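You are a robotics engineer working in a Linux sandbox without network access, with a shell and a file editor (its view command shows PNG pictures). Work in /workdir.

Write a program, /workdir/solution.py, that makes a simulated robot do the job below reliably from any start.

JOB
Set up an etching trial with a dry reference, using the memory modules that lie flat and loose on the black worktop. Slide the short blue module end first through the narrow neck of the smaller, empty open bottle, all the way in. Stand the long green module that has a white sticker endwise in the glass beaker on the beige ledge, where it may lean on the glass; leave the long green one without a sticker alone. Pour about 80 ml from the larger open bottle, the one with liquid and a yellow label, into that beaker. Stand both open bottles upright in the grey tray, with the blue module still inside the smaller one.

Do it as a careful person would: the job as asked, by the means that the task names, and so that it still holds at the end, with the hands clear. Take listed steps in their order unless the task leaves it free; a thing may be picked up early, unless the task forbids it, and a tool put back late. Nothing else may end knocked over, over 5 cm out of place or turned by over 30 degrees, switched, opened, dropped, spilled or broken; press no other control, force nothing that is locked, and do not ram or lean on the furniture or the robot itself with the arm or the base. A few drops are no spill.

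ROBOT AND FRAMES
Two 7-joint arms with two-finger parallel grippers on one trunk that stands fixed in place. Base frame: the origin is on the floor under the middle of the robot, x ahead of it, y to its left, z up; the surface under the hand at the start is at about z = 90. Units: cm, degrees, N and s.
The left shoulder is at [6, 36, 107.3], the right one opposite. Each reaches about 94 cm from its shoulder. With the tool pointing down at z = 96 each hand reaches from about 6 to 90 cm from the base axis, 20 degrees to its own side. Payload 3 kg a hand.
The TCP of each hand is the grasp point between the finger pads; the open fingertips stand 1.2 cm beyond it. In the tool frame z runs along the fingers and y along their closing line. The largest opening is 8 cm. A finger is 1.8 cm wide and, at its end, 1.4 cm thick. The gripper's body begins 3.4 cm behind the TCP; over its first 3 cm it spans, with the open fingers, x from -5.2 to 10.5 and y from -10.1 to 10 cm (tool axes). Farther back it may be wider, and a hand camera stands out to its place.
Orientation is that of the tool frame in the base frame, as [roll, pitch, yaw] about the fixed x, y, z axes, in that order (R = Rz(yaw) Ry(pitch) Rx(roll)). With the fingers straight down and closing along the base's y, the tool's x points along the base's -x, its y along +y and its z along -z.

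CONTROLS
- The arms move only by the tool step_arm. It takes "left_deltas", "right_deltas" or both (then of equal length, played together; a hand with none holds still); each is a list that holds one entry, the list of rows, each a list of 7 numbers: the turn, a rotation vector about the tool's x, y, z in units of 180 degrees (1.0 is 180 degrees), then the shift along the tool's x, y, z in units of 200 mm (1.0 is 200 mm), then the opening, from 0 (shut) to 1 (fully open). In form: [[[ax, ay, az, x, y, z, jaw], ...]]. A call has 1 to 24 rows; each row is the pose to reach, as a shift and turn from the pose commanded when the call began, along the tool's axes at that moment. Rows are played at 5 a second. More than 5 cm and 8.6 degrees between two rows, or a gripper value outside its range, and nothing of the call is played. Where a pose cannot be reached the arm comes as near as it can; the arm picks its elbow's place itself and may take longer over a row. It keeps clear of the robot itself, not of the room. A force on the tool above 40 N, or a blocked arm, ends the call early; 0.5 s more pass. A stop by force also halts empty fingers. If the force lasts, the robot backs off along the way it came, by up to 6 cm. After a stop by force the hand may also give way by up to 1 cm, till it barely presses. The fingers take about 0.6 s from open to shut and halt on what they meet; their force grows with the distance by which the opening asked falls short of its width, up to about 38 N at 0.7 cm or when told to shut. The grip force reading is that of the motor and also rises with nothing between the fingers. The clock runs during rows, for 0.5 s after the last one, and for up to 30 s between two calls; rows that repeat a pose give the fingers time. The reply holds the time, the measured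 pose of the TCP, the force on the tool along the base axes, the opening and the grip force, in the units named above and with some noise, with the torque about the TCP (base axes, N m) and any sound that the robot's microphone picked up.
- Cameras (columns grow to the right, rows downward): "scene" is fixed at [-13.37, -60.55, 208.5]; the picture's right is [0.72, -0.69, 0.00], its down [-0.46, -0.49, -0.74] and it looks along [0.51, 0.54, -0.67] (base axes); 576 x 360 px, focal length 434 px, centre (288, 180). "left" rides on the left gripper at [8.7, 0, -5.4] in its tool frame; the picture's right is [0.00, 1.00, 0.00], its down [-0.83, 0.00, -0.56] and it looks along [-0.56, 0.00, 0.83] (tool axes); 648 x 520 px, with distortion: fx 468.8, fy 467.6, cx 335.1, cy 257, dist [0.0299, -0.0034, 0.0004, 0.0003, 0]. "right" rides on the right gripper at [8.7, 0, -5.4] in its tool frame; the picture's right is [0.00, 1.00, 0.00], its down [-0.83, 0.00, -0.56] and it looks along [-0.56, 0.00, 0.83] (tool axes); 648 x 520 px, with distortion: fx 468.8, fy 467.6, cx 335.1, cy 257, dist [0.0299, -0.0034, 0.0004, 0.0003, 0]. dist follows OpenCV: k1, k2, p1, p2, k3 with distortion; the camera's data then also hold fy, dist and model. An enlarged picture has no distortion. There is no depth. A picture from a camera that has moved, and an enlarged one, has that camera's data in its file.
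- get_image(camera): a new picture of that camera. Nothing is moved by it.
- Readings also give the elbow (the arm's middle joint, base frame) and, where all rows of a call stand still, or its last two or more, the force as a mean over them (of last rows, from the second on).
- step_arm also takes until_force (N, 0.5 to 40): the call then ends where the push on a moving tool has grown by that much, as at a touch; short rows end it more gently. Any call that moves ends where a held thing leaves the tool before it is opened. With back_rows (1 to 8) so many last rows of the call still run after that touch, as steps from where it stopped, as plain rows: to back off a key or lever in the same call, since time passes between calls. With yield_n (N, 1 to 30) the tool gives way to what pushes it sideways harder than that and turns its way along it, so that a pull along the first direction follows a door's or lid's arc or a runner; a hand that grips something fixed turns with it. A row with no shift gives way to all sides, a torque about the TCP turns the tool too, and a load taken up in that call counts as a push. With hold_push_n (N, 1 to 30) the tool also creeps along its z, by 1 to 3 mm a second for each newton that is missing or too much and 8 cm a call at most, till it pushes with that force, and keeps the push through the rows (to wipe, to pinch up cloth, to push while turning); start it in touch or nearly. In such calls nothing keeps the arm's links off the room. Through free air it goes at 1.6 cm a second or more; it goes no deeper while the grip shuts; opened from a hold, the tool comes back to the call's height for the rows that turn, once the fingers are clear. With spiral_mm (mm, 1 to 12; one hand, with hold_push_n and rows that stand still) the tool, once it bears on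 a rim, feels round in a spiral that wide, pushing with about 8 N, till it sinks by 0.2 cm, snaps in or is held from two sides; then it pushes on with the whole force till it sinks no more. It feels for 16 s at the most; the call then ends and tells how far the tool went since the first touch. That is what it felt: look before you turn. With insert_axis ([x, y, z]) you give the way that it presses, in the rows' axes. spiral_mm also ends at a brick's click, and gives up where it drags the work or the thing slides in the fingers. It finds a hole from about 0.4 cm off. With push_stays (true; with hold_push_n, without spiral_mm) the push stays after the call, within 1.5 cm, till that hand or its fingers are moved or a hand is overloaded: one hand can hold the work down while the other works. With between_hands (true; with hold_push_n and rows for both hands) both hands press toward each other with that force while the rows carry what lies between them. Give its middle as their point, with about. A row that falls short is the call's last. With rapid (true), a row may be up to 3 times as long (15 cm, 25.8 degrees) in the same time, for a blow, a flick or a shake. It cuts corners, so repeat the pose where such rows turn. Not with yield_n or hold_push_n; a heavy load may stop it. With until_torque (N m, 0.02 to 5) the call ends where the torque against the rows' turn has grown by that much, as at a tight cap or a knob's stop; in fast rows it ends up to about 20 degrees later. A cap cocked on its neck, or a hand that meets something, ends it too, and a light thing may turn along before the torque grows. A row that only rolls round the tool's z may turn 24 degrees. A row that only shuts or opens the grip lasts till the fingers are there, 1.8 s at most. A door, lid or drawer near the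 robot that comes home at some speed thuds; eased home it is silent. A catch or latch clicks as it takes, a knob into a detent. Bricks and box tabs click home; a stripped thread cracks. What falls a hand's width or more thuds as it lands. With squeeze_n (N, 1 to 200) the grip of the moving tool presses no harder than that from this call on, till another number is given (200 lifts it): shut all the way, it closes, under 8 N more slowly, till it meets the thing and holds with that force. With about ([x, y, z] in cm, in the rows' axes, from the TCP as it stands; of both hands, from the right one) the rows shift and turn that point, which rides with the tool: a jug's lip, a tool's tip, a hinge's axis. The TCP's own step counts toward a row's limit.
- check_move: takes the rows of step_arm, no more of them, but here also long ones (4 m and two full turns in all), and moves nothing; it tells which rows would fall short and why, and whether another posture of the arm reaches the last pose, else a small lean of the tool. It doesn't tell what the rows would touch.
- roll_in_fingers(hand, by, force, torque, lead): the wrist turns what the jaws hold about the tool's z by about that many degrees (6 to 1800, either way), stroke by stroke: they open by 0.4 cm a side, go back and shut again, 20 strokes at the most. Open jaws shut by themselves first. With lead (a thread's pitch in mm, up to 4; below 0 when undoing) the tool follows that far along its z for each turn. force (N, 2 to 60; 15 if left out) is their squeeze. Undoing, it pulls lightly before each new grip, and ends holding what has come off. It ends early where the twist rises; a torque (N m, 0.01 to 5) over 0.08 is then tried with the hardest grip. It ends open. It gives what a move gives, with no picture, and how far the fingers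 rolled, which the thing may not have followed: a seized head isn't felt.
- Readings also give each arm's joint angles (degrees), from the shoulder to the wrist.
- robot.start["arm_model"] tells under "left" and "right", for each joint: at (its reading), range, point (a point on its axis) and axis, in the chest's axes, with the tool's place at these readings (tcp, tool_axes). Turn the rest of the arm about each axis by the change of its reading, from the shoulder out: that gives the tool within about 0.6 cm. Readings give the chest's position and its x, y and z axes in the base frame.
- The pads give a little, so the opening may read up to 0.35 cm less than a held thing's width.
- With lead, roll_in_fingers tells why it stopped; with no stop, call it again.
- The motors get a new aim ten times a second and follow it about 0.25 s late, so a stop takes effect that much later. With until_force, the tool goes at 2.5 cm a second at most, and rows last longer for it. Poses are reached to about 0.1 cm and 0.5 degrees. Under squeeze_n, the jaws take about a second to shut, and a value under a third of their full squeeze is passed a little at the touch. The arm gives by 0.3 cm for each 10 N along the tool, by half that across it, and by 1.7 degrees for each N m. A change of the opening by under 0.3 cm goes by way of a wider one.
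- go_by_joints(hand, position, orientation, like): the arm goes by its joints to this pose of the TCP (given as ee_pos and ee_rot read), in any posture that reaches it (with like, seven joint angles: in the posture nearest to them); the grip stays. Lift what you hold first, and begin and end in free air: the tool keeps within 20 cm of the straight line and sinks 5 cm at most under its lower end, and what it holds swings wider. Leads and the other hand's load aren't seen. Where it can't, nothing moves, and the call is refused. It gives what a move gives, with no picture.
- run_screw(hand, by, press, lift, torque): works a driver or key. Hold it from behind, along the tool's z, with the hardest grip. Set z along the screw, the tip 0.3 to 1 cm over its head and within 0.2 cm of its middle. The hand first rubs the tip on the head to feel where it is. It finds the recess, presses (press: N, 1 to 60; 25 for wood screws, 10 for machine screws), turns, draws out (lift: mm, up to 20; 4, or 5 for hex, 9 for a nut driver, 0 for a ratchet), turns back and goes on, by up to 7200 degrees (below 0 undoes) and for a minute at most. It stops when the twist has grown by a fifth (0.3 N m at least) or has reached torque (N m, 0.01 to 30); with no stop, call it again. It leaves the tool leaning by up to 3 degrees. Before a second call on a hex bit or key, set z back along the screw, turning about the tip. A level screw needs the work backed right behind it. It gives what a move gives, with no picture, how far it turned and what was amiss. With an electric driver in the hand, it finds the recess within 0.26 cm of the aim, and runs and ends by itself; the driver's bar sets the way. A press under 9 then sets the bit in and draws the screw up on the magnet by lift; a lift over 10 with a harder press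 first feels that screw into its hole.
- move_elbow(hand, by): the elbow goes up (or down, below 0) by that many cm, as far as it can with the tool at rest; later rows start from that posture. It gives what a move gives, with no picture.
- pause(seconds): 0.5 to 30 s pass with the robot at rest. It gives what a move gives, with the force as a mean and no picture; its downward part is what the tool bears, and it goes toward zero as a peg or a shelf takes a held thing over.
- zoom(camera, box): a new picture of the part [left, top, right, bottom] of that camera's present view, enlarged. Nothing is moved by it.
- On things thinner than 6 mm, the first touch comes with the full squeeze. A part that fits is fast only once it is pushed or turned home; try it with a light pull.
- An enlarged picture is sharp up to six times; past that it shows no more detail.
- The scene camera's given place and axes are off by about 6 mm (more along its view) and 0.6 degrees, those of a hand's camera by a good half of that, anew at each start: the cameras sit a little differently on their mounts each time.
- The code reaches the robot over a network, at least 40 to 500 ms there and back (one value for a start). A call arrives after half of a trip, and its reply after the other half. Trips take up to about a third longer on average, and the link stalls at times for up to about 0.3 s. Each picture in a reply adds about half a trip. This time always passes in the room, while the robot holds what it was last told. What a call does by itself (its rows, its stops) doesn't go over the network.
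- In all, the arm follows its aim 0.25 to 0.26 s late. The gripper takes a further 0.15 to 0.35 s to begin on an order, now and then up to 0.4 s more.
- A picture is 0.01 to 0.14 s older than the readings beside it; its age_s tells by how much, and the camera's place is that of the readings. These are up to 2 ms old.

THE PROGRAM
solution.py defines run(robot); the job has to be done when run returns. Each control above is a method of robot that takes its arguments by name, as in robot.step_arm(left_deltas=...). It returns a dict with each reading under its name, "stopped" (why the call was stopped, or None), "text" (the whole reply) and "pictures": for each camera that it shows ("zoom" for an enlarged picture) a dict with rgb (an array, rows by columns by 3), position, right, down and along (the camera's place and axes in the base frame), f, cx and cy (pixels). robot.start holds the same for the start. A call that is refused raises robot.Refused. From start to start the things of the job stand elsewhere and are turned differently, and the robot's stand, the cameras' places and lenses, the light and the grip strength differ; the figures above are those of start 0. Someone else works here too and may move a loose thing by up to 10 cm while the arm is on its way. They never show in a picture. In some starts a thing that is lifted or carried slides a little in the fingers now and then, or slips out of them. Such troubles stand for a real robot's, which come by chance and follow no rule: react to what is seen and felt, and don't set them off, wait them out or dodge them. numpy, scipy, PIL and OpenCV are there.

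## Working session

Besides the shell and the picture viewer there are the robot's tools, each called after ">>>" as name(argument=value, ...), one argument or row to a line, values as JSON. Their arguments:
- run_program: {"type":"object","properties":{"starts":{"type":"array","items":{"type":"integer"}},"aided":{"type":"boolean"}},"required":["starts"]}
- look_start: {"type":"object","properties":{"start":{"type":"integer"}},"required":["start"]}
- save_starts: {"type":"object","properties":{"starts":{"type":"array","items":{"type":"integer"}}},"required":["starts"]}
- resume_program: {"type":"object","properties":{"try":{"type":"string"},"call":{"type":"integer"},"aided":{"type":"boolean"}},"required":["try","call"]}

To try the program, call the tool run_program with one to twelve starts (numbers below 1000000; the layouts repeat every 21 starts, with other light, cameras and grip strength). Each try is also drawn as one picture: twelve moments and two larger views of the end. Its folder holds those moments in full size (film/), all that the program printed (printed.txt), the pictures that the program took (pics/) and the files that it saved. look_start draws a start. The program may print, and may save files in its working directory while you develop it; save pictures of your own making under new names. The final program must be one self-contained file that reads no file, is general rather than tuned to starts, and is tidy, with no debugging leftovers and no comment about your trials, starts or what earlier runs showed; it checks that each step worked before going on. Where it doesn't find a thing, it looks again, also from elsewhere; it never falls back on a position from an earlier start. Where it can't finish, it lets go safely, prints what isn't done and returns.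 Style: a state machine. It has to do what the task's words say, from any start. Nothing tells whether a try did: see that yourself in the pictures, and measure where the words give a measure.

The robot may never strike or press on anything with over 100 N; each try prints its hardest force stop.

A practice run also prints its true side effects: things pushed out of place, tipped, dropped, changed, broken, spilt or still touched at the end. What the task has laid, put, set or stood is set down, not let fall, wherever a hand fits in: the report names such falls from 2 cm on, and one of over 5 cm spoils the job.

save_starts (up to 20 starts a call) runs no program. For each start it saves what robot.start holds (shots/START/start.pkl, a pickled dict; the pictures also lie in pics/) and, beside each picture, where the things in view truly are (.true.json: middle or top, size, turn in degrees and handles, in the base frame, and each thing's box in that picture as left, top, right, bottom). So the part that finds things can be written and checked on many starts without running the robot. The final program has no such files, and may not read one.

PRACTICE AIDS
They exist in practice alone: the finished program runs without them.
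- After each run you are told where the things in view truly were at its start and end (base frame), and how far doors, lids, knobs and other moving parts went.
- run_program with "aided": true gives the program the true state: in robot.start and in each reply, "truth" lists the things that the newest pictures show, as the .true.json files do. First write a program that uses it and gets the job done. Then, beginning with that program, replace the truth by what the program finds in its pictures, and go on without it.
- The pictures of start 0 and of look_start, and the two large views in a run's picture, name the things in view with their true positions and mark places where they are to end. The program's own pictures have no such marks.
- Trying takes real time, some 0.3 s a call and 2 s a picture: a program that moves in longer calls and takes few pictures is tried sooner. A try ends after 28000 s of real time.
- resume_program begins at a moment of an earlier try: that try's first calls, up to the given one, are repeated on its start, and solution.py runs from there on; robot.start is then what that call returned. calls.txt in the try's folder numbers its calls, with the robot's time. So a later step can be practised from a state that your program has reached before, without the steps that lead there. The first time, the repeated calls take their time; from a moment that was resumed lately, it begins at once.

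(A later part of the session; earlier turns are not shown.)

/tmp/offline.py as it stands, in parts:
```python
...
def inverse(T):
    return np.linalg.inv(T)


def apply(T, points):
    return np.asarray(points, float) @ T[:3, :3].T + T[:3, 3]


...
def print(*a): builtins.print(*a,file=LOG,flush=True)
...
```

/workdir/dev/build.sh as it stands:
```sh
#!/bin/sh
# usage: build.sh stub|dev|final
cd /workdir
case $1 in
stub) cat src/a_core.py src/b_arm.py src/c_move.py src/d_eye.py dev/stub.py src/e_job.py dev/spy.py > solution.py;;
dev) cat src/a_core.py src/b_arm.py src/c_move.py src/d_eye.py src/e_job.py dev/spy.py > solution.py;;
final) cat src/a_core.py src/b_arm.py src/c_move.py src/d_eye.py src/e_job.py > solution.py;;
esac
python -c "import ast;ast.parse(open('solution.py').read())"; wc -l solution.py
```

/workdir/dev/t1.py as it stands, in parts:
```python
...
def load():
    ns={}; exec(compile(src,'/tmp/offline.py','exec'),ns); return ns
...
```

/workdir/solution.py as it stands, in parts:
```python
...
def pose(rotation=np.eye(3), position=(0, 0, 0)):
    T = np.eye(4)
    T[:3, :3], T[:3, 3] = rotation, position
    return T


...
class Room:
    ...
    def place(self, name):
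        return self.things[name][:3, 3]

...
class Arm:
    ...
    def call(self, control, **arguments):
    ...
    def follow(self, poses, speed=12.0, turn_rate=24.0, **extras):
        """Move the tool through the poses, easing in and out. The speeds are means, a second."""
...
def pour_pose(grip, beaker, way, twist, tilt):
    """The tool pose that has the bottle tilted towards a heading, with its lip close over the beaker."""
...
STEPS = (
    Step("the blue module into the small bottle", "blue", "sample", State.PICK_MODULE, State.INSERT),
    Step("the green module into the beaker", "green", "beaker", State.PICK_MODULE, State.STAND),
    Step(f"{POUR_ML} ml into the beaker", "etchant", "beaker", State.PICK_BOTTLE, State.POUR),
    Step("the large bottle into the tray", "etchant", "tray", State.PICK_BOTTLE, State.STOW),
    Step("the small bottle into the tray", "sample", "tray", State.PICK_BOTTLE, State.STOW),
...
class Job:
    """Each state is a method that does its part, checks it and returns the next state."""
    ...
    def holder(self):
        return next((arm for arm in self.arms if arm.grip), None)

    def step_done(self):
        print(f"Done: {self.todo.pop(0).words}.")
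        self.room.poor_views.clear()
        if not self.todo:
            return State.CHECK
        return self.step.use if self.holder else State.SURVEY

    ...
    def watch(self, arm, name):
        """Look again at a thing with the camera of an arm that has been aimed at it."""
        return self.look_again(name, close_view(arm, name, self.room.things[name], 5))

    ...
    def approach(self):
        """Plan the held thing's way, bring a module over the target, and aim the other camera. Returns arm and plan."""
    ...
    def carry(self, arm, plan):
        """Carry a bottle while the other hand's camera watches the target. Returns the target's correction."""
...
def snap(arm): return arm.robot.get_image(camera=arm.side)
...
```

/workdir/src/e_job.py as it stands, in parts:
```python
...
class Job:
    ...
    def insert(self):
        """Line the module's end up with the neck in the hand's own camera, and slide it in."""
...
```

```bash
cd /workdir; ls runs | tail -30; grep -n -A200 "== pick_bottle" runs/023_start231/log.txt | cut -c1-220 | head -150
```

```text
018_start118
018_start122
018_start125
019_start125
020_start113
020_start123
021_start113
021_start122
022_start211
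022_start213
022_start214
022_start217
022_start219
022_start221
022_start223
022_start224
022_start226
022_start227
023_start214
023_start226
023_start231
023_start233
023_start236
023_start237
023_start239
023_start241
023_start243
023_start246
023_start249
023_start251
143:== pick_bottle real 562
144-  97 go_b l  t 211.6  [33.1, 68.14, 127.32] F [0.4, 0.8, 0.1] open 8.0 q [-11, -28, -28, 113, -13, 92, -173] dev 1 
145-  98 go_b r  t 213.2  [44.31, -36.29, 135.25] F [0.3, -0.5, 0.2] open 4.55 q [11, -37, -4, 116, -13, 85, -126] dev 1 
146-  99 go_b r  t 215.2  [33.01, -68.19, 127.29] F [-0.1, 0.1, 0.1] open 4.55 q [-30, -25, -15, 113, -6, 91, -89] dev 0 
147-  100 go_b r  t 241.4  [42.75, -42.51, 135.15] F [-0.2, 0.2, 0.0] open 4.55 q [10, -35, -12, 112, -10, 93, -80] dev 0 
148-  101 go_b r  t 243.3  [48.92, -11.68, 134.22] F [0.1, -0.2, 0.3] open 4.55 q [43, -25, 0, 117, -46, 70, -71] dev 1 
149-  102 go_b r  t 245.3  [45.97, 21.5, 109.64] F [-0.4, -1.0, 0.4] open 4.55 q [64, 14, -2, 111, -97, 43, -60] dev 2 
150-  103 step r  t 246.3  [46.06, 21.44, 108.58] F [-0.9, -0.3, -0.3] open 7.96 q [64, 14, -2, 112, -99, 43, -58]  
151-  104 get_image right
152-  near etchant 0.87 [0.12 0.13 0.02]
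153-  105 step r  t 248.3  [48.03, 22.06, 106.76] F [-0.1, 1.0, -0.1] open 7.96 q [62, 18, -3, 108, -100, 42, -57]  
154-  106 get_image right
155-  near etchant 0.97 [ 0.01  0.   -0.02]
156-  107 step r {'until_force': 4} t 253.8  [48.07, 22.11, 96.89] F [0.0, 0.6, 0.0] open 7.96 q [63, 28, -3, 108, -108, 44, -45]  
157-  108 step r  t 255.4  [48.08, 22.12, 96.89] F [0.0, 0.3, 0.3] open 7.17 q [63, 28, -3, 108, -108, 44, -45]  
158-  109 step r  t 258.0  [48.15, 22.1, 98.93] F [-0.2, 0.5, 0.2] open 7.1 q [62, 26, -2, 108, -107, 44, -47]  
159-== pour real 677
160-  110 pause {'seconds': 30} t 288.6 L [0.01, -0.01, -0.04] 8.0 R [-0.02, -0.02, 0.02] 7.1 real 82.2
161-  111 pause {'seconds': 30} t 319.2 L [0.02, -0.01, 0.0] 8.0 R [0.02, -0.05, 0.08] 7.1 real 85.2
162-  112 go_b l  t 323.2  [65.79, 22.4, 117.39] F [0.7, 1.1, -0.2] open 8.0 q [-5, 3, 9, 106, 39, 66, -164] dev 7 
163-  113 zoom left
164-  near beaker 0.73 [ 0.34 -0.12  0.03]
165-  114 step r  t 326.4  [48.24, 12.57, 99.59] F [-0.4, -0.4, -3.2] open 6.98 q [61, 15, -4, 123, -107, 48, -43]  
166-  115 zoom left
167-  near beaker 0.74 [0.02 0.04 0.03]
168-  116 step r  t 329.5  [48.0, 3.29, 99.61] F [-0.1, -0.5, -3.9] open 6.98 q [59, 6, -5, 136, -106, 52, -40]  
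169-  117 zoom left
170-  near beaker 0.74 [0.01 0.01 0.03]
171-  118 step r  t 335.3  [50.15, 3.29, 103.03] F [-0.2, -0.6, -3.9] open 6.91 q [46, 10, -4, 113, 1, 58, -139]  
172-  119 zoom left
173-  near beaker 0.75 [0.02 0.03 0.04]
174-  120 step r  t 338.7  [51.03, 3.28, 104.6] F [0.5, -0.7, -2.5] open 6.91 q [44, 18, -7, 97, 12, 79, -147]  
175-  121 pause {'seconds': 5} t 344.3 L [0.07, 0.0, -0.02] 8.0 R [0.02, -0.02, -3.5] 6.91 real 15.0
176-  122 pause {'seconds': 30} t 374.9 L [-0.02, -0.01, -0.01] 8.0 R [-0.03, -0.01, -3.35] 6.91 real 75.3
177-At 86.5 degrees -347 ml have been poured.
178-  123 zoom left
179-  near beaker 0.76 [0.03 0.03 0.04]
180-  124 step r  t 376.9  [51.26, 3.39, 105.17] F [-0.3, 0.7, -3.3] open 6.9 q [42, 21, -7, 91, 15, 86, -148]  
181-  125 pause {'seconds': 5} t 382.5 L [0.04, 0.1, 0.02] 8.0 R [-0.03, 0.0, -3.38] 6.9 real 26.8
182-  126 pause {'seconds': 30} t 413.1 L [-0.05, 0.04, -0.04] 8.0 R [0.01, -0.04, -3.42] 6.9 real 84.5
183-At 91.7 degrees -354 ml have been poured.
184-  127 zoom left
185-  near beaker 0.72 [0.03 0.05 0.03]
186-  128 step r  t 415.3  [51.6, 3.41, 105.92] F [-0.3, -0.7, -2.2] open 6.9 q [40, 24, -6, 85, 17, 93, -149]  
187-  129 pause {'seconds': 5} t 420.9 L [-0.06, 0.05, -0.01] 8.0 R [0.01, 0.05, -3.39] 6.9 real 31.1
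188-  130 pause {'seconds': 30} t 451.4 L [0.01, -0.01, 0.0] 8.0 R [-0.03, 0.02, -3.31] 6.89 real 72.3
189-At 96.8 degrees -343 ml have been poured.
190-  131 step r  t 454.9  [48.89, 3.34, 102.13] F [0.4, 0.0, -2.9] open 6.83 q [52, 3, -7, 127, -26, 37, -116]  
191-  132 step r  t 457.4 STOP stopped in row 10 (right hand): the held thing left the tool; the commanded pose is now the measured one [47.96, 3.58, 101.39] F [-1.7, -2.1, 9.8] open 4.64 q [54, 2, -7, 133, -82, 35, -65]
192-POUR: the right arm stopped: stopped in row 10 (right hand): the held thing left the tool; the commanded pose is now the measured one
193-== recover real 1323
194-  133 step r {'until_force': 2.5} t 458.5 STOP stopped in row 2 (right hand): the force on the tool changed by as much as was asked; the commanded pose now lies on the row's line, as far along as the tool got [47.98,
195-  134 step r  t 460.1  [47.97, 3.59, 101.39] F [-0.4, -0.3, -0.2] open 8.01 q [54, 2, -6, 133, -82, 35, -66]  
196-  135 step r  t 461.5  [47.99, 3.45, 107.37] F [0.9, 1.4, -0.5] open 8.01 q [54, -4, -6, 132, -73, 37, -76]  
197-== survey real 1332
198-  136 go_b r  t 464.1  [45.39, -20.94, 138.69] F [-0.3, -0.5, 0.8] open 8.01 q [31, -38, -2, 119, -19, 69, -149] dev 1 
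199-  137 go_b l  t 466.9  [45.34, 23.06, 138.72] F [0.6, 0.1, -0.3] open 8.0 q [19, -39, 3, 120, -10, 67, -158] dev 0 
200-  138 get_image right
201-  139 get_image left
202-  still tray 0.90 0.03
203-  still beaker 0.70 0.50
204-  still etchant 0.83 1.26
205-  140 zoom right
206-  find etchant 0.83 0.93 [47.56  3.46]
207-  still sample 0.68 0.03
208:== pick_bottle real 1359
209-  141 go_b l  t 473.2  [32.96, 68.24, 127.24] F [0.9, -0.9, -0.6] open 8.0 q [-11, -28, -29, 113, -13, 92, -172] dev 1 
210-  142 go_b r  t 475.9  [44.31, -47.98, 133.73] F [0.2, -0.6, 0.2] open 8.01 q [-1, -34, -9, 116, -13, 83, -120] dev 1 
211-  143 go_b r  t 477.5  [33.02, -68.16, 127.26] F [0.4, 0.4, 0.0] open 8.01 q [-30, -25, -15, 113, -6, 91, -89] dev 0 
212-  144 go_b r  t 488.1  [39.86, -31.25, 145.96] F [1.0, 0.4, -0.9] open 8.01 q [16, -28, 6, 92, -25, 110, -94] dev 0 
213-  145 go_b r  t 490.0  [45.27, 4.94, 109.65] F [0.1, 0.1, -0.9] open 8.01 q [55, 8, 10, 119, -72, 83, -54] dev 1 
214-  146 step r  t 491.8  [45.18, 4.75, 108.76] F [0.0, -0.5, -0.8] open 8.01 q [55, 8, 10, 119, -72, 83, -53]  
215-  147 get_image right
216-  near etchant 0.79 [-0.08  0.14 -0.  ]
217-  148 step r  t 493.7  [46.92, 3.92, 106.69] F [0.0, 0.1, -0.8] open 8.01 q [54, 10, 10, 120, -74, 80, -51]  
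218-  149 get_image right
219-  near etchant 0.91 [ 0.02  0.   -0.04]
220-  150 step r {'until_force': 4} t 499.2  [46.9, 3.93, 96.92] F [0.3, -0.1, 0.6] open 8.01 q [54, 20, 9, 121, -78, 78, -41]  
221-  151 step r  t 501.3  [46.9, 3.93, 96.93] F [0.0, 0.2, 0.1] open 7.1 q [54, 20, 9, 121, -78, 78, -41]  
222-  152 step r  t 503.1  [46.91, 3.91, 98.93] F [0.5, -0.8, -4.5] open 7.1 q [53, 17, 9, 121, -77, 79, -43]  
223-== pour real 1442
224-  153 go_b l  t 507.1  [66.23, 22.51, 117.58] F [0.9, -0.2, -0.1] open 8.0 q [2, 4, 2, 105, 39, 66, -164] dev 5 
225-  154 zoom left
226-  near beaker 0.70 [0.01 0.03 0.02]
227-  155 step r  t 509.6  [49.51, 8.5, 99.84] F [1.1, 0.1, -3.4] open 7.1 q [54, 24, 9, 110, -77, 81, -47]  
228-  156 zoom left
229-  near beaker 0.70 [0.01 0.01 0.02]
230-  157 step r  t 515.5  [51.34, 7.71, 103.24] F [0.1, 0.2, -3.8] open 7.1 q [26, 17, 19, 103, -7, 61, -102]  
231-  158 zoom left
232-  near beaker 0.69 [0.01 0.02 0.02]
233-  159 step r  t 519.0  [52.09, 7.16, 104.71] F [0.2, -0.5, -2.6] open 7.0 q [20, 20, 22, 96, 8, 70, -113]  
234-  160 pause {'seconds': 5} t 524.6 L [0.12, -0.03, 0.11] 8.0 R [-0.07, 0.0, -2.93] 7.0 real 95.7
235-  161 pause {'seconds': 30} t 555.2 L [-0.01, -0.02, 0.04] 8.0 R [0.03, 0.0, -3.03] 7.0 real 111.3
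236-At 86.5 degrees -314 ml have been poured.
237-  162 zoom left
238-  near beaker 0.68 [0.02 0.02 0.02]
239-  163 step r  t 557.2  [52.28, 7.07, 105.32] F [0.0, -0.1, -2.6] open 7.0 q [18, 22, 22, 94, 12, 74, -114]  
240-  164 pause {'seconds': 5} t 562.8 L [0.03, -0.07, -0.04] 8.0 R [-0.04, -0.02, -2.71] 7.0 real 75.9
241-  165 pause {'seconds': 30} t 593.4 L [0.02, -0.01, 0.04] 8.0 R [-0.01, -0.05, -2.61] 7.0 real 102.1
242-At 91.7 degrees -271 ml have been poured.
243-  166 zoom left
244-  near beaker 0.69 [-0.02 -0.06  0.02]
245-  167 step r  t 595.5  [52.56, 6.89, 105.94] F [-0.7, 0.9, -2.7] open 7.0 q [17, 23, 23, 91, 16, 78, -117]  
246-  168 pause {'seconds': 5} t 601.1 L [-0.02, -0.08, 0.01] 8.0 R [0.01, -0.06, -2.32] 7.0 real 51.2
247-  169 pause {'seconds': 30} t 631.7 L [0.01, -0.03, 0.05] 8.0 R [0.01, 0.03, -2.35] 7.01 real 117.8
248-At 96.8 degrees -245 ml have been poured.
249-  170 step r  t 635.1  [50.24, 8.2, 102.31] F [0.2, 0.1, -2.3] open 7.01 q [34, 15, 17, 109, -31, 57, -83]  
250-  171 step r  t 638.5  [49.52, 8.57, 99.83] F [0.3, -0.9, -2.2] open 7.01 q [53, 24, 11, 110, -78, 81, -47]  
251-POUR: only -245 ml came out
252-== recover real 2178
253-  172 step r  t 639.8  [49.45, 8.58, 102.48] F [0.0, -0.4, -1.9] open 7.01 q [53, 22, 11, 110, -77, 82, -49]  
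254-== survey real 2183
255-  173 go_b l  t 642.2  [66.23, 3.55, 125.45] F [0.0, -0.2, 1.3] open 8.0 q [34, 21, -6, 66, -2, 85, -152] dev 2 
256-  174 get_image left
257-  still beaker 0.80 0.64
258-== pour real 2196
259-  175 go_b l  t 645.2  [60.54, 45.36, 129.79] F [0.1, 0.0, -0.9] open 8.0 q [12, -3, -19, 89, -6, 88, -164] dev 5 
260-  176 go_b l  t 647.5  [33.12, 68.15, 127.23] F [-0.3, 0.5, 0.4] open 8.0 q [-19, -26, -23, 113, -10, 91, -175] dev 2 
261-  177 go_b l  t 650.9  [66.39, 22.32, 117.68] F [0.5, -0.4, 0.6] open 8.0 q [2, 4, 2, 104, 38, 67, -164] dev 3 
262-  178 zoom left
263-  near beaker 0.71 [0.09 0.08 0.01]
264-  179 step r  t 653.0  [49.64, 8.75, 99.96] F [0.2, 0.2, -2.4] open 7.01 q [53, 24, 11, 109, -78, 81, -47]  
265-  180 zoom left
266-  near beaker 0.70 [-0.01  0.01  0.01]
267-  181 step r  t 658.9  [51.43, 7.68, 103.28] F [-0.5, 0.0, -2.1] open 7.01 q [25, 17, 21, 103, -8, 61, -101]  
268-  182 zoom left
269-  near beaker 0.69 [0.   0.   0.02]
270-  183 step r  t 662.4  [52.19, 7.26, 104.73] F [-0.1, -0.5, -1.9] open 7.01 q [19, 20, 23, 96, 8, 70, -112]  
271-  184 pause {'seconds': 5} t 668.0 L [0.03, 0.04, -0.14] 8.0 R [-0.14, -0.05, -2.18] 7.01 real 21.1
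272-  185 pause {'seconds': 30} t 698.6 L [0.01, 0.01, 0.01] 8.0 R [0.04, -0.02, -2.32] 7.01 real 88.3
273-At 86.5 degrees -242 ml have been poured.
274-  186 zoom left
275-  near beaker 0.67 [ 0.01 -0.    0.02]
276-  187 step r  t 700.8  [52.34, 7.19, 105.43] F [0.0, -0.2, -1.6] open 7.01 q [19, 22, 21, 93, 13, 75, -115]  
277-  188 pause {'seconds': 5} t 706.4 L [0.11, 0.02, 0.07] 8.0 R [0.07, 0.1, -2.22] 7.01 real 19.1
278-  189 pause {'seconds': 30} t 737.0 L [-0.03, 0.0, 0.04] 8.0 R [-0.01, 0.07, -2.24] 7.01 real 84.3
279-At 91.7 degrees -234 ml have been poured.
280-  190 zoom left
281-  near beaker 0.66 [0.   0.   0.01]
282-  191 step r  t 739.0  [52.68, 6.96, 105.99] F [0.9, 0.4, -3.3] open 7.01 q [18, 24, 22, 90, 16, 79, -117]  
283-  192 pause {'seconds': 5} t 744.6 L [-0.07, 0.07, -0.03] 8.0 R [0.03, 0.11, -2.24] 7.01 real 16.3
284-  193 pause {'seconds': 30} t 775.2 L [-0.01, -0.02, -0.05] 8.0 R [0.03, -0.01, -2.26] 7.01 real 89.1
285-At 96.8 degrees -236 ml have been poured.
286-  194 step r  t 778.7  [50.36, 8.31, 102.4] F [0.1, 0.1, -1.7] open 7.01 q [36, 15, 15, 108, -31, 57, -83]  
287-  195 step r  t 782.1  [49.68, 8.75, 99.94] F [0.1, 0.2, -2.3] open 7.0 q [54, 24, 9, 109, -77, 81, -47]  
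288-POUR: only -236 ml came out
289-== recover real 2661
290-  196 step r  t 783.3  [49.68, 8.7, 102.42] F [0.5, -0.2, -2.3] open 7.0 q [54, 22, 10, 109, -76, 82, -49]  
291-== survey real 2667
292-  197 go_b l  t 786.4  [66.32, 3.57, 125.5] F [0.2, 0.1, 0.5] open 8.0 q [33, 21, -5, 65, -2, 86, -152] dev 3 
```

```bash
cd /workdir; cat dev/ev.py dev/sum.sh dev/edit.py dev/lev2.py; ls runs/023_start231 runs/023_start231/v | head -120
```

```text
import sys,glob,pickle,json,time; sys.path.insert(0,'/workdir/dev')
src=''.join(open('/workdir/'+f).read() for f in 'src/a_core.py src/b_arm.py src/c_move.py src/d_eye.py'.split())
open('/tmp/eye_all.py','w').write(src); exec(compile(src,'/tmp/eye_all.py','exec'))
from data import pic,num
from mont import mont
np.set_printoptions(precision=2, suppress=True, linewidth=200)
NAMES=dict(blue='laptop memory module',green='memory module',sample='sample bottle',etchant='etchant bottle',beaker='lab beaker',tray="laptop tray",plain="plain")
def given(p): return pose(Rotation.from_matrix(np.column_stack([p[a] for a in ("right","down","along")])).as_matrix(),p["position"])
def draw(view,pats,scale=1,crop=None):
    im=cv2.resize(view.rgb[...,::-1],None,fx=scale,fy=scale,interpolation=cv2.INTER_CUBIC); allp=[]
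    for pat,T in pats:
        uv=(view.project(apply(T,pat.points))+.5)*scale; allp.append(uv)
        for u in uv: cv2.circle(im,(int(u[0]*16-8),int(u[1]*16-8)),16,(0,0,255),-1,cv2.LINE_AA,4)
    if crop:
        c=np.vstack(allp).mean(0).astype(int); im=cv2.getRectSubPix(im,(crop,crop),(float(c[0]),float(c[1])))
    return im
import re,os
_cal={}
def mount_error(p):
    run=re.search(r'runs/([^/]+)',p['file']).group(1); side=side_of(p); key=(run.split('_')[1],side)
    if key not in _cal:
        if 'mount' in p and np.abs(p['mount']-np.eye(4)).max()>0: return p['mount']
        n=key[0][5:]; f=f'/workdir/shots/{n}/start.pkl'
        v=View(pickle.load(open(f,'rb'))['pictures'][side],np.eye(4)); P=finger_pattern()
        m=max((fit(P,pose(position=(0,0,z)),v,[.3,.3,.5,.35,.35,.35],(.7,.4,.2,.1,.06)) for z in (-1,-.5,0,.5,1)),key=lambda m:m.score)
        _cal[key]=inverse(m.pose)
    return _cal[key]
def side_of(p): return p.get('side') or min(p['T'],key=lambda s:np.linalg.norm(p['T'][s][:3,3]-p['position']))
_start=pickle.load(open('/workdir/shots/0/start.pkl','rb'))
class FA:
    def __init__(s,p,side):
        s.T=p['T'][side]; s.opening=p['opening'] if side==side_of(p) else 8; s.chain=Chain(_start,side); s.side=side
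        s.posture=p['q'][side] if 'q' in p else np.array([0,0,0,10,0,0,0.]); g=p.get('grips',{}).get(side); s.grip=g and Grip(*g)
    def balls(s): return tool_balls(s.opening,s.grip)
def arm_of(p):
    side=side_of(p); a=FA(p,side); a.other=FA(p,'left' if side=='right' else 'right'); return a
def view(p,own=True): return View(p,given(p)@mount_error(p),hiding_balls(arm_of(p)))
def true_pose(p,name):
    t=p['truth'][NAMES[name]]; c=np.array(t['centre'],float)
    if name in GLASS:
        b=heading(t['yaw'])*0
        if name=='beaker': c=c-heading(t['yaw'])*(-0.13)*0
        return pose(position=[c[0],c[1],t['foot_top_z'][0]])
    if name=='tray': return pose(spin(UP,t['yaw']),[c[0],c[1],TABLE])
    return pose(spin(UP,t['yaw']+180),c)
def true_corner(p): return np.array(p['truth']['column stand']['centre'][:2])-[98.9,21.9]+[63.2,-43.5]
#!/bin/sh
# usage: sum.sh RUN : the non-routine lines of each log
for d in /workdir/runs/$1_start*; do echo "#### $d"; grep -v -E '^  [0-9]+ |^  (near|still|find|module|error)|^== |^Done' $d/log.txt | cut -c1-150; echo "   low:" $(awk '/^  near/ && $3<0.62 {printf "%s:%s ", $2, $3} /^  module/ && $2<0.85 {printf "module:%s ", $2}' $d/log.txt); done
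def edit(p,*pairs):
    p='/workdir/src/'+p; s=open(p).read()
    for a,b in pairs:
        assert s.count(a)==1,(p,a,s.count(a))
        s=s.replace(a,b)
    open(p,'w').write(s)
import sys; sys.path.insert(0,'dev')
from ev import *
def unwrap(p,r=3.35,s=60):
    v=view(p); T=refine('beaker',v,p['things']['beaker']).pose; bk=T[:3,3]
    a0=bearing(v.position-bk)
    A,Z=np.meshgrid(np.radians(a0+np.linspace(-180,180,900)),np.arange(10,-.3,-1/s))
    uv=v.project(bk+np.stack([r*np.cos(A),r*np.sin(A),Z],-1)).astype(np.float32)
    im=cv2.remap(v.rgb[...,::-1].copy(),uv,None,cv2.INTER_CUBIC)
    for z in np.arange(0,10,.5):
        y=int(round((10-z)*s))
        for x in (0,225,450,675): cv2.line(im,(x,y),(x+10,y),(0,0,255),1)
        cv2.putText(im,str(z),(12,y+3),0,.4,(255,0,0),1)
    return im
if __name__=='__main__':
    mont([unwrap(num(*[f(x) for f,x in zip((str,int),a.split(':'))])) for a in sys.argv[1:]],2,'viz/g.png',1,sys.argv[1:])
runs/023_start231:
calls.txt
film
film.png
log.txt
pics
printed.txt
solution.py
v

runs/023_start231/v:
001_orient_l.pkl
001_orient_l.png
002_orient_r.pkl
002_orient_r.png
003_orient_l.pkl
003_orient_l.png
004_orient_r.pkl
004_orient_r.png
009_survey_l.pkl
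009_survey_l.png
010_survey_r.pkl
010_survey_r.png
011_survey_rz.pkl
011_survey_rz.png
012_survey_lz.pkl
012_survey_lz.png
013_survey_lz.pkl
013_survey_lz.png
014_survey_rz.pkl
014_survey_rz.png
015_survey_lz.pkl
015_survey_lz.png
022_pick_module_r.pkl
022_pick_module_r.png
024_pick_module_r.pkl
024_pick_module_r.png
029_pick_module_r.pkl
029_pick_module_r.png
035_insert_r.pkl
035_insert_r.png
037_insert_r.pkl
037_insert_r.png
045_confirm_r.pkl
045_confirm_r.png
052_survey_r.pkl
052_survey_r.png
053_survey_l.pkl
053_survey_l.png
054_survey_lz.pkl
054_survey_lz.png
055_survey_lz.pkl
055_survey_lz.png
062_pick_module_r.pkl
062_pick_module_r.png
064_pick_module_r.pkl
064_pick_module_r.png
069_pick_module_r.pkl
069_pick_module_r.png
076_stand_r.pkl
076_stand_r.png
077_stand_lz.pkl
077_stand_lz.png
079_stand_r.pkl
079_stand_r.png
080_stand_lz.pkl
080_stand_lz.png
082_stand_r.pkl
082_stand_r.png
083_stand_lz.pkl
083_stand_lz.png
088_confirm_r.pkl
088_confirm_r.png
095_survey_r.pkl
095_survey_r.png
096_survey_l.pkl
096_survey_l.png
104_pick_bottle_r.pkl
104_pick_bottle_r.png
106_pick_bottle_r.pkl
106_pick_bottle_r.png
113_pour_lz.pkl
113_pour_lz.png
115_pour_lz.pkl
115_pour_lz.png
117_pour_lz.pkl
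117_pour_lz.png
119_pour_lz.pkl
119_pour_lz.png
123_pour_lz.pkl
123_pour_lz.png
127_pour_lz.pkl
127_pour_lz.png
138_survey_r.pkl
138_survey_r.png
139_survey_l.pkl
139_survey_l.png
140_survey_rz.pkl
140_survey_rz.png
147_pick_bottle_r.pkl
147_pick_bottle_r.png
149_pick_bottle_r.pkl
149_pick_bottle_r.png
154_pour_lz.pkl
154_pour_lz.png
156_pour_lz.pkl
156_pour_lz.png
158_pour_lz.pkl
158_pour_lz.png
162_pour_lz.pkl
162_pour_lz.png
166_pour_lz.pkl
166_pour_lz.png
174_survey_l.pkl
174_survey_l.png
178_pour_lz.pkl
178_pour_lz.png
180_pour_lz.pkl
180_pour_lz.png
182_pour_lz.pkl
```

```bash
cd /workdir; cat dev/mont.py dev/data.py; cat runs/023_start231/printed.txt | head -40; python - <<'E'
import sys; sys.path.insert(0,'dev')
from ev import *
for run in ('023_start231','023_start239','023_start251','023_start233'):
    print(run)
    for f in sorted(glob.glob(f'runs/{run}/v/*.pkl')):
        p=pickle.load(open(f,'rb'))
        if p['state'] in('pour','stow','pick_bottle'):
            g=[(s,g) for s,g in p['grips'].items() if g]
            t=p['truth'].get('etchant bottle')
            if g and g[0][1][0]=='etchant':
                s,g=g[0]; B=p['T'][s]@g[1]
                print(f[-18:], 'believed centre',apply(B,(0,0,6.85)),'tilt %.1f'%np.degrees(np.arccos(B[2,2])), 'true',t['centre'],t['tilt'],t.get('foot_top_z'), {k:v for k,v in t.items() if k not in('name','centre','tilt','size','yaw','box','foot_top_z')})
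E
```

```text
import cv2,numpy as np,sys
def mont(files,cols,out,scale=1.0,labels=None):
    ims=[cv2.imread(f) if isinstance(f,str) else f for f in files]
    h=max(i.shape[0] for i in ims); w=max(i.shape[1] for i in ims)
    rows=(len(ims)+cols-1)//cols
    M=np.zeros((rows*h,cols*w,3),np.uint8)
    for k,i in enumerate(ims):
        i=i.copy()
        if labels: cv2.putText(i,str(labels[k]),(5,20),0,0.7,(0,0,255),2)
        M[k//cols*h:k//cols*h+i.shape[0],k%cols*w:k%cols*w+i.shape[1]]=i
    if scale!=1: M=cv2.resize(M,None,fx=scale,fy=scale,interpolation=cv2.INTER_AREA if scale<1 else cv2.INTER_CUBIC)
    cv2.imwrite(out,M)
if __name__=='__main__':
    for c in ['left','right','scene']:
        for j,r in enumerate([range(0,6),range(6,12),range(12,18),range(18,24)]):
            mont([f'shots/{s}/pics/000_{c}.png' for s in r],3,f'viz/{c}{j}.png',1,list(r))
import glob,pickle,cv2,numpy as np
def pic(f):
    f=f[:-4] if f.endswith(('.png','.pkl')) else f
    p=pickle.load(open(f+'.pkl','rb'))
    if 'rgb' not in p: p['rgb']=cv2.imread(f+'.png')[...,::-1].copy()
    p['file']=f; return p
def num(run,n): return pic(glob.glob(f'/workdir/runs/{run}/v/{n:03d}_*.png')[0])
023_start231
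/v/113_pour_lz.pkl believed centre [48.78 22.29 98.82] tilt 0.2 true [48.7, 22.3, 96.8] 0 [90.0, 103.7] {}
/v/115_pour_lz.pkl believed centre [48.92 12.66 99.48] tilt 0.2 true [48.9, 12.7, 97.4] 1 [90.4, 104.4] {}
/v/117_pour_lz.pkl believed centre [48.69  3.29 99.5 ] tilt 0.3 true [48.7, 3.3, 97.4] 1 [90.5, 104.3] {}
/v/119_pour_lz.pkl believed centre [ 50.28   3.29 102.35] tilt 70.1 true [48.4, 3.3, 101.2] 51 [93.4, 109.1] {}
/v/123_pour_lz.pkl believed centre [ 50.95   3.28 103.93] tilt 86.4 true [48.8, 3.3, 103.4] 67 [96.5, 110.2] {}
/v/127_pour_lz.pkl believed centre [ 51.12   3.4  104.51] tilt 91.7 true [48.9, 3.4, 104.2] 73 [97.7, 110.6] {}
/v/154_pour_lz.pkl believed centre [47.49  3.65 98.81] tilt 0.0 true [47.5, 3.6, 98.9] 0 [92.0, 105.7] {}
/v/156_pour_lz.pkl believed centre [50.11  8.19 99.73] tilt 0.0 true [50.1, 8.2, 99.8] 0 [92.9, 106.6] {}
/v/158_pour_lz.pkl believed centre [ 51.47   7.67 102.57] tilt 69.9 true [51.5, 7.6, 102.6] 70 [96.5, 108.6] {}
/v/162_pour_lz.pkl believed centre [ 52.05   7.22 104.03] tilt 86.5 true [52.1, 7.2, 103.9] 86 [99.6, 108.1] {}
/v/166_pour_lz.pkl believed centre [ 52.18   7.17 104.65] tilt 91.8 true [52.2, 7.1, 104.5] 91 [100.6, 108.4] {}
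/v/178_pour_lz.pkl believed centre [ 50.13   8.2  102.39] tilt 0.1 true [50.4, 8.1, 102.4] 0 [95.6, 109.3] {}
/v/180_pour_lz.pkl believed centre [50.25  8.44 99.85] tilt 0.1 true [50.4, 8.3, 99.9] 0 [93.0, 106.7] {}
/v/182_pour_lz.pkl believed centre [ 51.56   7.63 102.61] tilt 69.8 true [51.6, 7.6, 102.4] 70 [96.6, 108.1] {}
/v/186_pour_lz.pkl believed centre [ 52.14   7.34 104.05] tilt 86.4 true [52.1, 7.3, 103.8] 86 [99.8, 107.8] {}
/v/190_pour_lz.pkl believed centre [ 52.25   7.28 104.76] tilt 91.9 true [52.3, 7.2, 104.5] 92 [100.7, 108.4] {}
/v/203_pour_lz.pkl believed centre [ 50.29   8.37 102.36] tilt 0.1 true [50.8, 8.1, 102.3] 2 [95.3, 109.3] {}
/v/205_pour_lz.pkl believed centre [50.08  8.18 99.51] tilt 0.2 true [50.6, 7.8, 99.5] 2 [92.5, 106.5] {}
/v/207_pour_lz.pkl believed centre [ 51.24   7.33 102.28] tilt 70.0 true [51.4, 7.2, 101.7] 68 [95.7, 107.6] {}
/v/211_pour_lz.pkl believed centre [ 51.94   7.08 103.81] tilt 86.6 true [51.9, 7.1, 103.2] 85 [98.9, 107.4] {}
/v/215_pour_lz.pkl believed centre [ 52.15   7.03 104.48] tilt 91.6 true [52.1, 7.0, 103.9] 90 [100.2, 107.5] {}
/v/227_pour_lz.pkl believed centre [ 50.06   8.27 102.38] tilt 0.2 true [50.7, 7.8, 102.4] 7 [95.2, 109.6] {}
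/v/229_pour_lz.pkl believed centre [50.12  8.24 99.61] tilt 0.2 true [50.8, 7.8, 99.7] 7 [92.5, 106.9] {}
/v/231_pour_lz.pkl believed centre [ 51.41   7.61 102.59] tilt 69.6 true [51.6, 7.4, 101.8] 63 [95.5, 108.2] {}
/v/235_pour_lz.pkl believed centre [ 52.07   7.29 103.93] tilt 86.6 true [52.1, 7.2, 103.1] 80 [98.4, 107.9] {}
/v/239_pour_lz.pkl believed centre [ 52.14   7.09 104.62] tilt 91.7 true [52.1, 7.1, 103.8] 85 [99.6, 108.0] {}
/v/251_pour_lz.pkl believed centre [ 50.25   8.31 102.4 ] tilt 0.1 true [50.9, 7.9, 102.4] 7 [95.2, 109.7] {}
/v/253_pour_lz.pkl believed centre [50.2   8.49 99.72] tilt 0.1 true [50.9, 8.1, 99.7] 7 [92.5, 107.0] {}
/v/255_pour_lz.pkl believed centre [ 51.51   7.63 102.65] tilt 69.8 true [51.7, 7.5, 101.2] 63 [94.9, 107.5] {}
/v/259_pour_lz.pkl believed centre [ 52.17   7.33 104.05] tilt 86.6 true [52.0, 7.4, 102.6] 80 [97.8, 107.4] {}
/v/263_pour_lz.pkl believed centre [ 52.32   7.3  104.78] tilt 91.7 true [52.1, 7.4, 103.4] 84 [99.1, 107.6] {}
023_start239
/v/120_pour_rz.pkl believed centre [37.59 37.96 98.68] tilt 0.0 true [37.6, 37.9, 98.8] 0 [92.0, 105.7] {}
/v/122_pour_rz.pkl believed centre [ 36.82  27.8  102.38] tilt 0.2 true [36.9, 27.7, 102.5] 0 [95.6, 109.4] {}
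/v/124_pour_rz.pkl believed centre [ 35.52  14.64 102.25] tilt 0.2 true [35.5, 14.6, 102.4] 0 [95.6, 109.3] {}
/v/126_pour_rz.pkl believed centre [ 42.19   2.62 102.39] tilt 0.5 true [42.2, 2.6, 102.6] 1 [95.7, 109.5] {}
/v/128_pour_rz.pkl believed centre [46.91 -6.01 99.48] tilt 0.2 true [46.9, -6.1, 99.6] 0 [92.8, 106.5] {}
/v/130_pour_rz.pkl believed centre [ 47.64  -4.67 102.2 ] tilt 69.7 true [47.8, -4.4, 102.0] 64 [95.2, 108.8] {}
/v/134_pour_rz.pkl believed centre [ 48.04  -4.01 103.64] tilt 86.7 true [48.2, -3.9, 103.4] 81 [98.1, 108.7] {}
/v/138_pour_rz.pkl believed centre [ 48.1   -3.95 104.31] tilt 91.5 true [48.2, -3.8, 104.0] 86 [99.2, 108.8] {}
/v/151_stow_rz.pkl believed centre [46.94 -5.99 99.36] tilt 0.3 true [47.3, -5.4, 99.3] 2 [92.4, 106.3] {}
/v/153_stow_rz.pkl believed centre [ 41.71   2.72 102.24] tilt 0.3 true [42.0, 3.3, 102.2] 2 [95.2, 109.2] {}
/v/155_stow_rz.pkl believed centre [ 35.36  12.49 102.2 ] tilt 0.2 true [35.6, 13.1, 102.2] 1 [95.2, 109.1] {}
023_start251
/v/128_pour_rz.pkl believed centre [27.1  28.59 98.67] tilt 0.0 true [27.1, 28.6, 98.8] 0 [91.9, 105.6] {}
/v/130_pour_rz.pkl believed centre [37.86 23.11 99.45] tilt 0.1 true [37.8, 23.1, 99.6] 0 [92.7, 106.4] {}
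/v/132_pour_rz.pkl believed centre [48.61 18.07 99.42] tilt 0.5 true [48.6, 18.1, 99.5] 0 [92.6, 106.4] {}
/v/134_pour_rz.pkl believed centre [ 48.19  16.64 102.24] tilt 69.7 true [48.0, 16.5, 102.2] 68 [95.2, 109.2] {}
/v/138_pour_rz.pkl believed centre [ 48.07  15.97 103.87] tilt 86.4 true [47.9, 15.9, 103.8] 85 [98.4, 109.2] {}
/v/142_pour_rz.pkl believed centre [ 48.01  15.65 104.55] tilt 92.0 true [47.9, 15.6, 104.4] 90 [99.6, 109.3] {}
/v/154_stow_rz.pkl believed centre [48.64 17.87 99.66] tilt 0.1 true [48.5, 17.8, 99.8] 2 [92.7, 106.8] {}
/v/156_stow_rz.pkl believed centre [ 35.71  15.62 102.34] tilt 0.1 true [35.6, 15.5, 102.4] 2 [95.4, 109.4] {}
/v/158_stow_rz.pkl believed centre [ 30.07   2.13 102.22] tilt 0.1 true [29.9, 2.0, 102.3] 2 [95.3, 109.3] {}
023_start233
/v/128_pour_rz.pkl believed centre [27.12 19.37 98.73] tilt 0.0 true [27.1, 19.3, 98.8] 0 [92.0, 105.7] {}
/v/130_pour_rz.pkl believed centre [31.65 10.99 99.42] tilt 0.0 true [31.6, 10.9, 99.5] 0 [92.7, 106.4] {}
/v/132_pour_rz.pkl believed centre [35.66  3.08 99.45] tilt 0.0 true [35.7, 3.1, 99.4] 1 [92.5, 106.3] {}
/v/134_pour_rz.pkl believed centre [ 36.41   4.29 102.16] tilt 69.7 true [36.4, 4.3, 102.2] 70 [95.3, 109.1] {}
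/v/138_pour_rz.pkl believed centre [ 36.91   4.94 103.66] tilt 86.6 true [36.9, 5.0, 103.7] 87 [98.4, 108.9] {}
/v/142_pour_rz.pkl believed centre [ 37.     5.13 104.2 ] tilt 89.9 true [37.0, 5.1, 104.2] 90 [99.3, 109.1] {}
/v/152_stow_rz.pkl believed centre [35.78  3.01 99.36] tilt 0.4 true [35.8, 3.0, 99.4] 0 [92.5, 106.2] {}
/v/154_stow_rz.pkl believed centre [ 32.9   -4.94 102.43] tilt 0.4 true [32.9, -4.9, 102.4] 1 [95.5, 109.3] {}
/v/156_stow_rz.pkl believed centre [ 29.95 -15.62 102.15] tilt 0.2 true [30.0, -15.6, 102.2] 0 [95.3, 109.0] {}
/v/158_stow_rz.pkl believed centre [ 27.23 -25.83 102.26] tilt 0.1 true [27.2, -25.8, 102.2] 0 [95.4, 109.1] {}
```

```bash
cd /workdir; python - <<'E'
import glob,pickle,numpy as np
out=[]
for f in sorted(glob.glob('runs/*/v/*.pkl')):
    try: p=pickle.load(open(f,'rb'))
    except Exception as e: continue
    g=p.get('grips',{}).get(p.get('side'))
    if g and g[0] in('etchant','sample'): out.append((f,g[0]))
print(len(out),out[:40])
E
ls runs | head -40; grep -n "pause" runs/023_start231/calls.txt | head -3
```

```text
0 []
002_start1
004_start0
005_start0
006_start0
007_start0
008_start0
009_start0
010_start0
011_start1
011_start10
011_start11
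011_start12
011_start2
011_start3
011_start4
011_start5
011_start6
011_start7
011_start8
011_start9
012_start6
013_start0
014_start11
014_start13
014_start14
014_start15
014_start17
014_start2
014_start20
014_start5
015_start105
015_start106
015_start108
015_start110
016_start106
017_start106
018_start105
018_start106
018_start108
018_start112
110:110 288.6 s pause
111:111 319.2 s pause
121:121 344.3 s pause
```

```bash
cd /workdir; python - <<'E'
import sys; sys.path.insert(0,'dev')
from ev import *
# lag of the bottle in the fingers at the last pour picture, for all runs, with the twist
for run in sorted(glob.glob('runs/02[23]*')+glob.glob('runs/018*')):
    rows=[]
    for f in sorted(glob.glob(f'{run}/v/*pour*.pkl')):
        p=pickle.load(open(f,'rb'))
        g=[(s,g) for s,g in p['grips'].items() if g]; t=p['truth'].get('etchant bottle')
        if g:
            s,g=g[0]; B=p['T'][s]@g[1]; tilt=np.degrees(np.arccos(B[2,2]))
            if tilt>60: rows.append((tilt-t['tilt'],np.linalg.norm(apply(B,(0,0,6.85))-t['centre']),np.degrees(np.arcsin(abs(p['T'][s][2,1]))),np.degrees(np.arcsin(abs(inverse(g[1])[2,2])))))
    if rows: print(run[5:],'lag',np.array(rows)[:3,0].round(1),'off',np.array(rows)[:3,1].round(1),'y-elev %.0f pitch %.0f'%rows[-1][2:])
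E
```

```text
018_start105 lag [-0.2 -0.2  0.3] off [0.2 0.1 0.2] y-elev 0 pitch 20
018_start106 lag [0.  0.2 0.7] off [0.1 0.1 0.1] y-elev 0 pitch 20
018_start108 lag [-0.   0.5  0.7] off [0.2 0.2 0.1] y-elev 30 pitch 20
018_start112 lag [0.1 0.4 0. ] off [0.1 0.1 0.1] y-elev 60 pitch 20
018_start115 lag [ 0.2  0.4 -0.3] off [0.2 0.2 0.2] y-elev 30 pitch 20
018_start122 lag [ 0.  -0.3  0.3] off [0.2 0.2 0.2] y-elev 0 pitch 20
018_start125 lag [2.8 3.6 3.7] off [0.3 0.2 0.2] y-elev 0 pitch 20
022_start211 lag [0.  0.4 0. ] off [0.2 0.1 0.1] y-elev 0 pitch 20
022_start213 lag [-0.2  0.7  0.2] off [0.2 0.1 0.2] y-elev 0 pitch 20
022_start214 lag [-1.8 -1.8 -1.1] off [0.3 0.2 0.3] y-elev 0 pitch 20
022_start217 lag [-0.2 -0.5 -0. ] off [0.1 0.1 0.1] y-elev 30 pitch 20
022_start219 lag [-0.4  0.3  0.4] off [0.1 0.1 0.1] y-elev 60 pitch 20
022_start221 lag [ 0.   0.5 -0.2] off [0.1 0.2 0.2] y-elev 0 pitch 20
022_start223 lag [-0.3  0.5 -0.2] off [0.2 0.2 0.2] y-elev 30 pitch 30
022_start224 lag [-0.2  0.5 -0.3] off [0.2 0.1 0.1] y-elev 30 pitch 20
022_start227 lag [0.2 0.2 0.5] off [0.2 0.2 0.2] y-elev 0 pitch 20
023_start214 lag [0.1 0.7 0.7] off [0.2 0.2 0.4] y-elev 0 pitch 20
023_start226 lag [-0.2 -0.4  0.4] off [0.1 0.1 0.1] y-elev 0 pitch 20
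023_start231 lag [19.1 19.4 18.7] off [2.2 2.2 2.2] y-elev 0 pitch 20
023_start233 lag [-0.3 -0.4 -0.1] off [0.  0.1 0. ] y-elev 0 pitch 20
023_start236 lag [-1.  -0.9] off [0.2 0.1] y-elev 0 pitch 20
023_start237 lag [-0.1  0.5] off [0.1 0. ] y-elev 0 pitch 20
023_start239 lag [5.7 5.7 5.5] off [0.4 0.3 0.4] y-elev 0 pitch 20
023_start241 lag [-0.1  0.4] off [0.2 0.2] y-elev 30 pitch 20
023_start243 lag [0.  0.3] off [0.1 0.1] y-elev 30 pitch 20
023_start246 lag [0.1 0.2] off [0.2 0.2] y-elev 0 pitch 20
023_start249 lag [-0.2 -0.4] off [0.1 0.2] y-elev 0 pitch 20
023_start251 lag [1.7 1.4 2. ] off [0.2 0.2 0.2] y-elev 30 pitch 20
```

```bash
cd /workdir; cat > dev/hold.py <<'E'

# ---- experiment: own-camera pictures of held bottles
_init=Job.__init__
def _i(self,robot):
    _init(self,robot); self.todo=list(STEPS[2:]); self.room.things['green']=pose(position=(200,200,90))
Job.__init__=_i
_pb=Job.pick_bottle
def _p(self):
    r=_pb(self); snap(self.holder); snap(self.holder.other); return r
Job.pick_bottle=_p
_w=Job.watch
def _watch(self,arm,name):
    r=_w(self,arm,name)
    if self.holder: snap(self.holder)
    return r
Job.watch=_watch
def _pour(self):
    STATE[0]='pour'
    arm, plan = self.approach()
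    self.carry(arm, plan)
    def tilted(*tilts):
        return [pour_pose(arm.grip, self.room.place("beaker"), *plan.option.note, tilt) for tilt in tilts]
    for t in ((0,30,50),(70,),(86.5,),(91,)):
        arm.follow(tilted(*t), speed=6, turn_rate=15); print(arm.call('pause',seconds=3)['text']); self.watch(arm.other,'beaker')
    arm.follow(tilted(80, 70, 50, 30, 0), speed=8, turn_rate=20)
    return self.step_done()
Job.pour=_pour
E
dev/build.sh dev; cat dev/hold.py >> solution.py
```

```text
1792 solution.py
```

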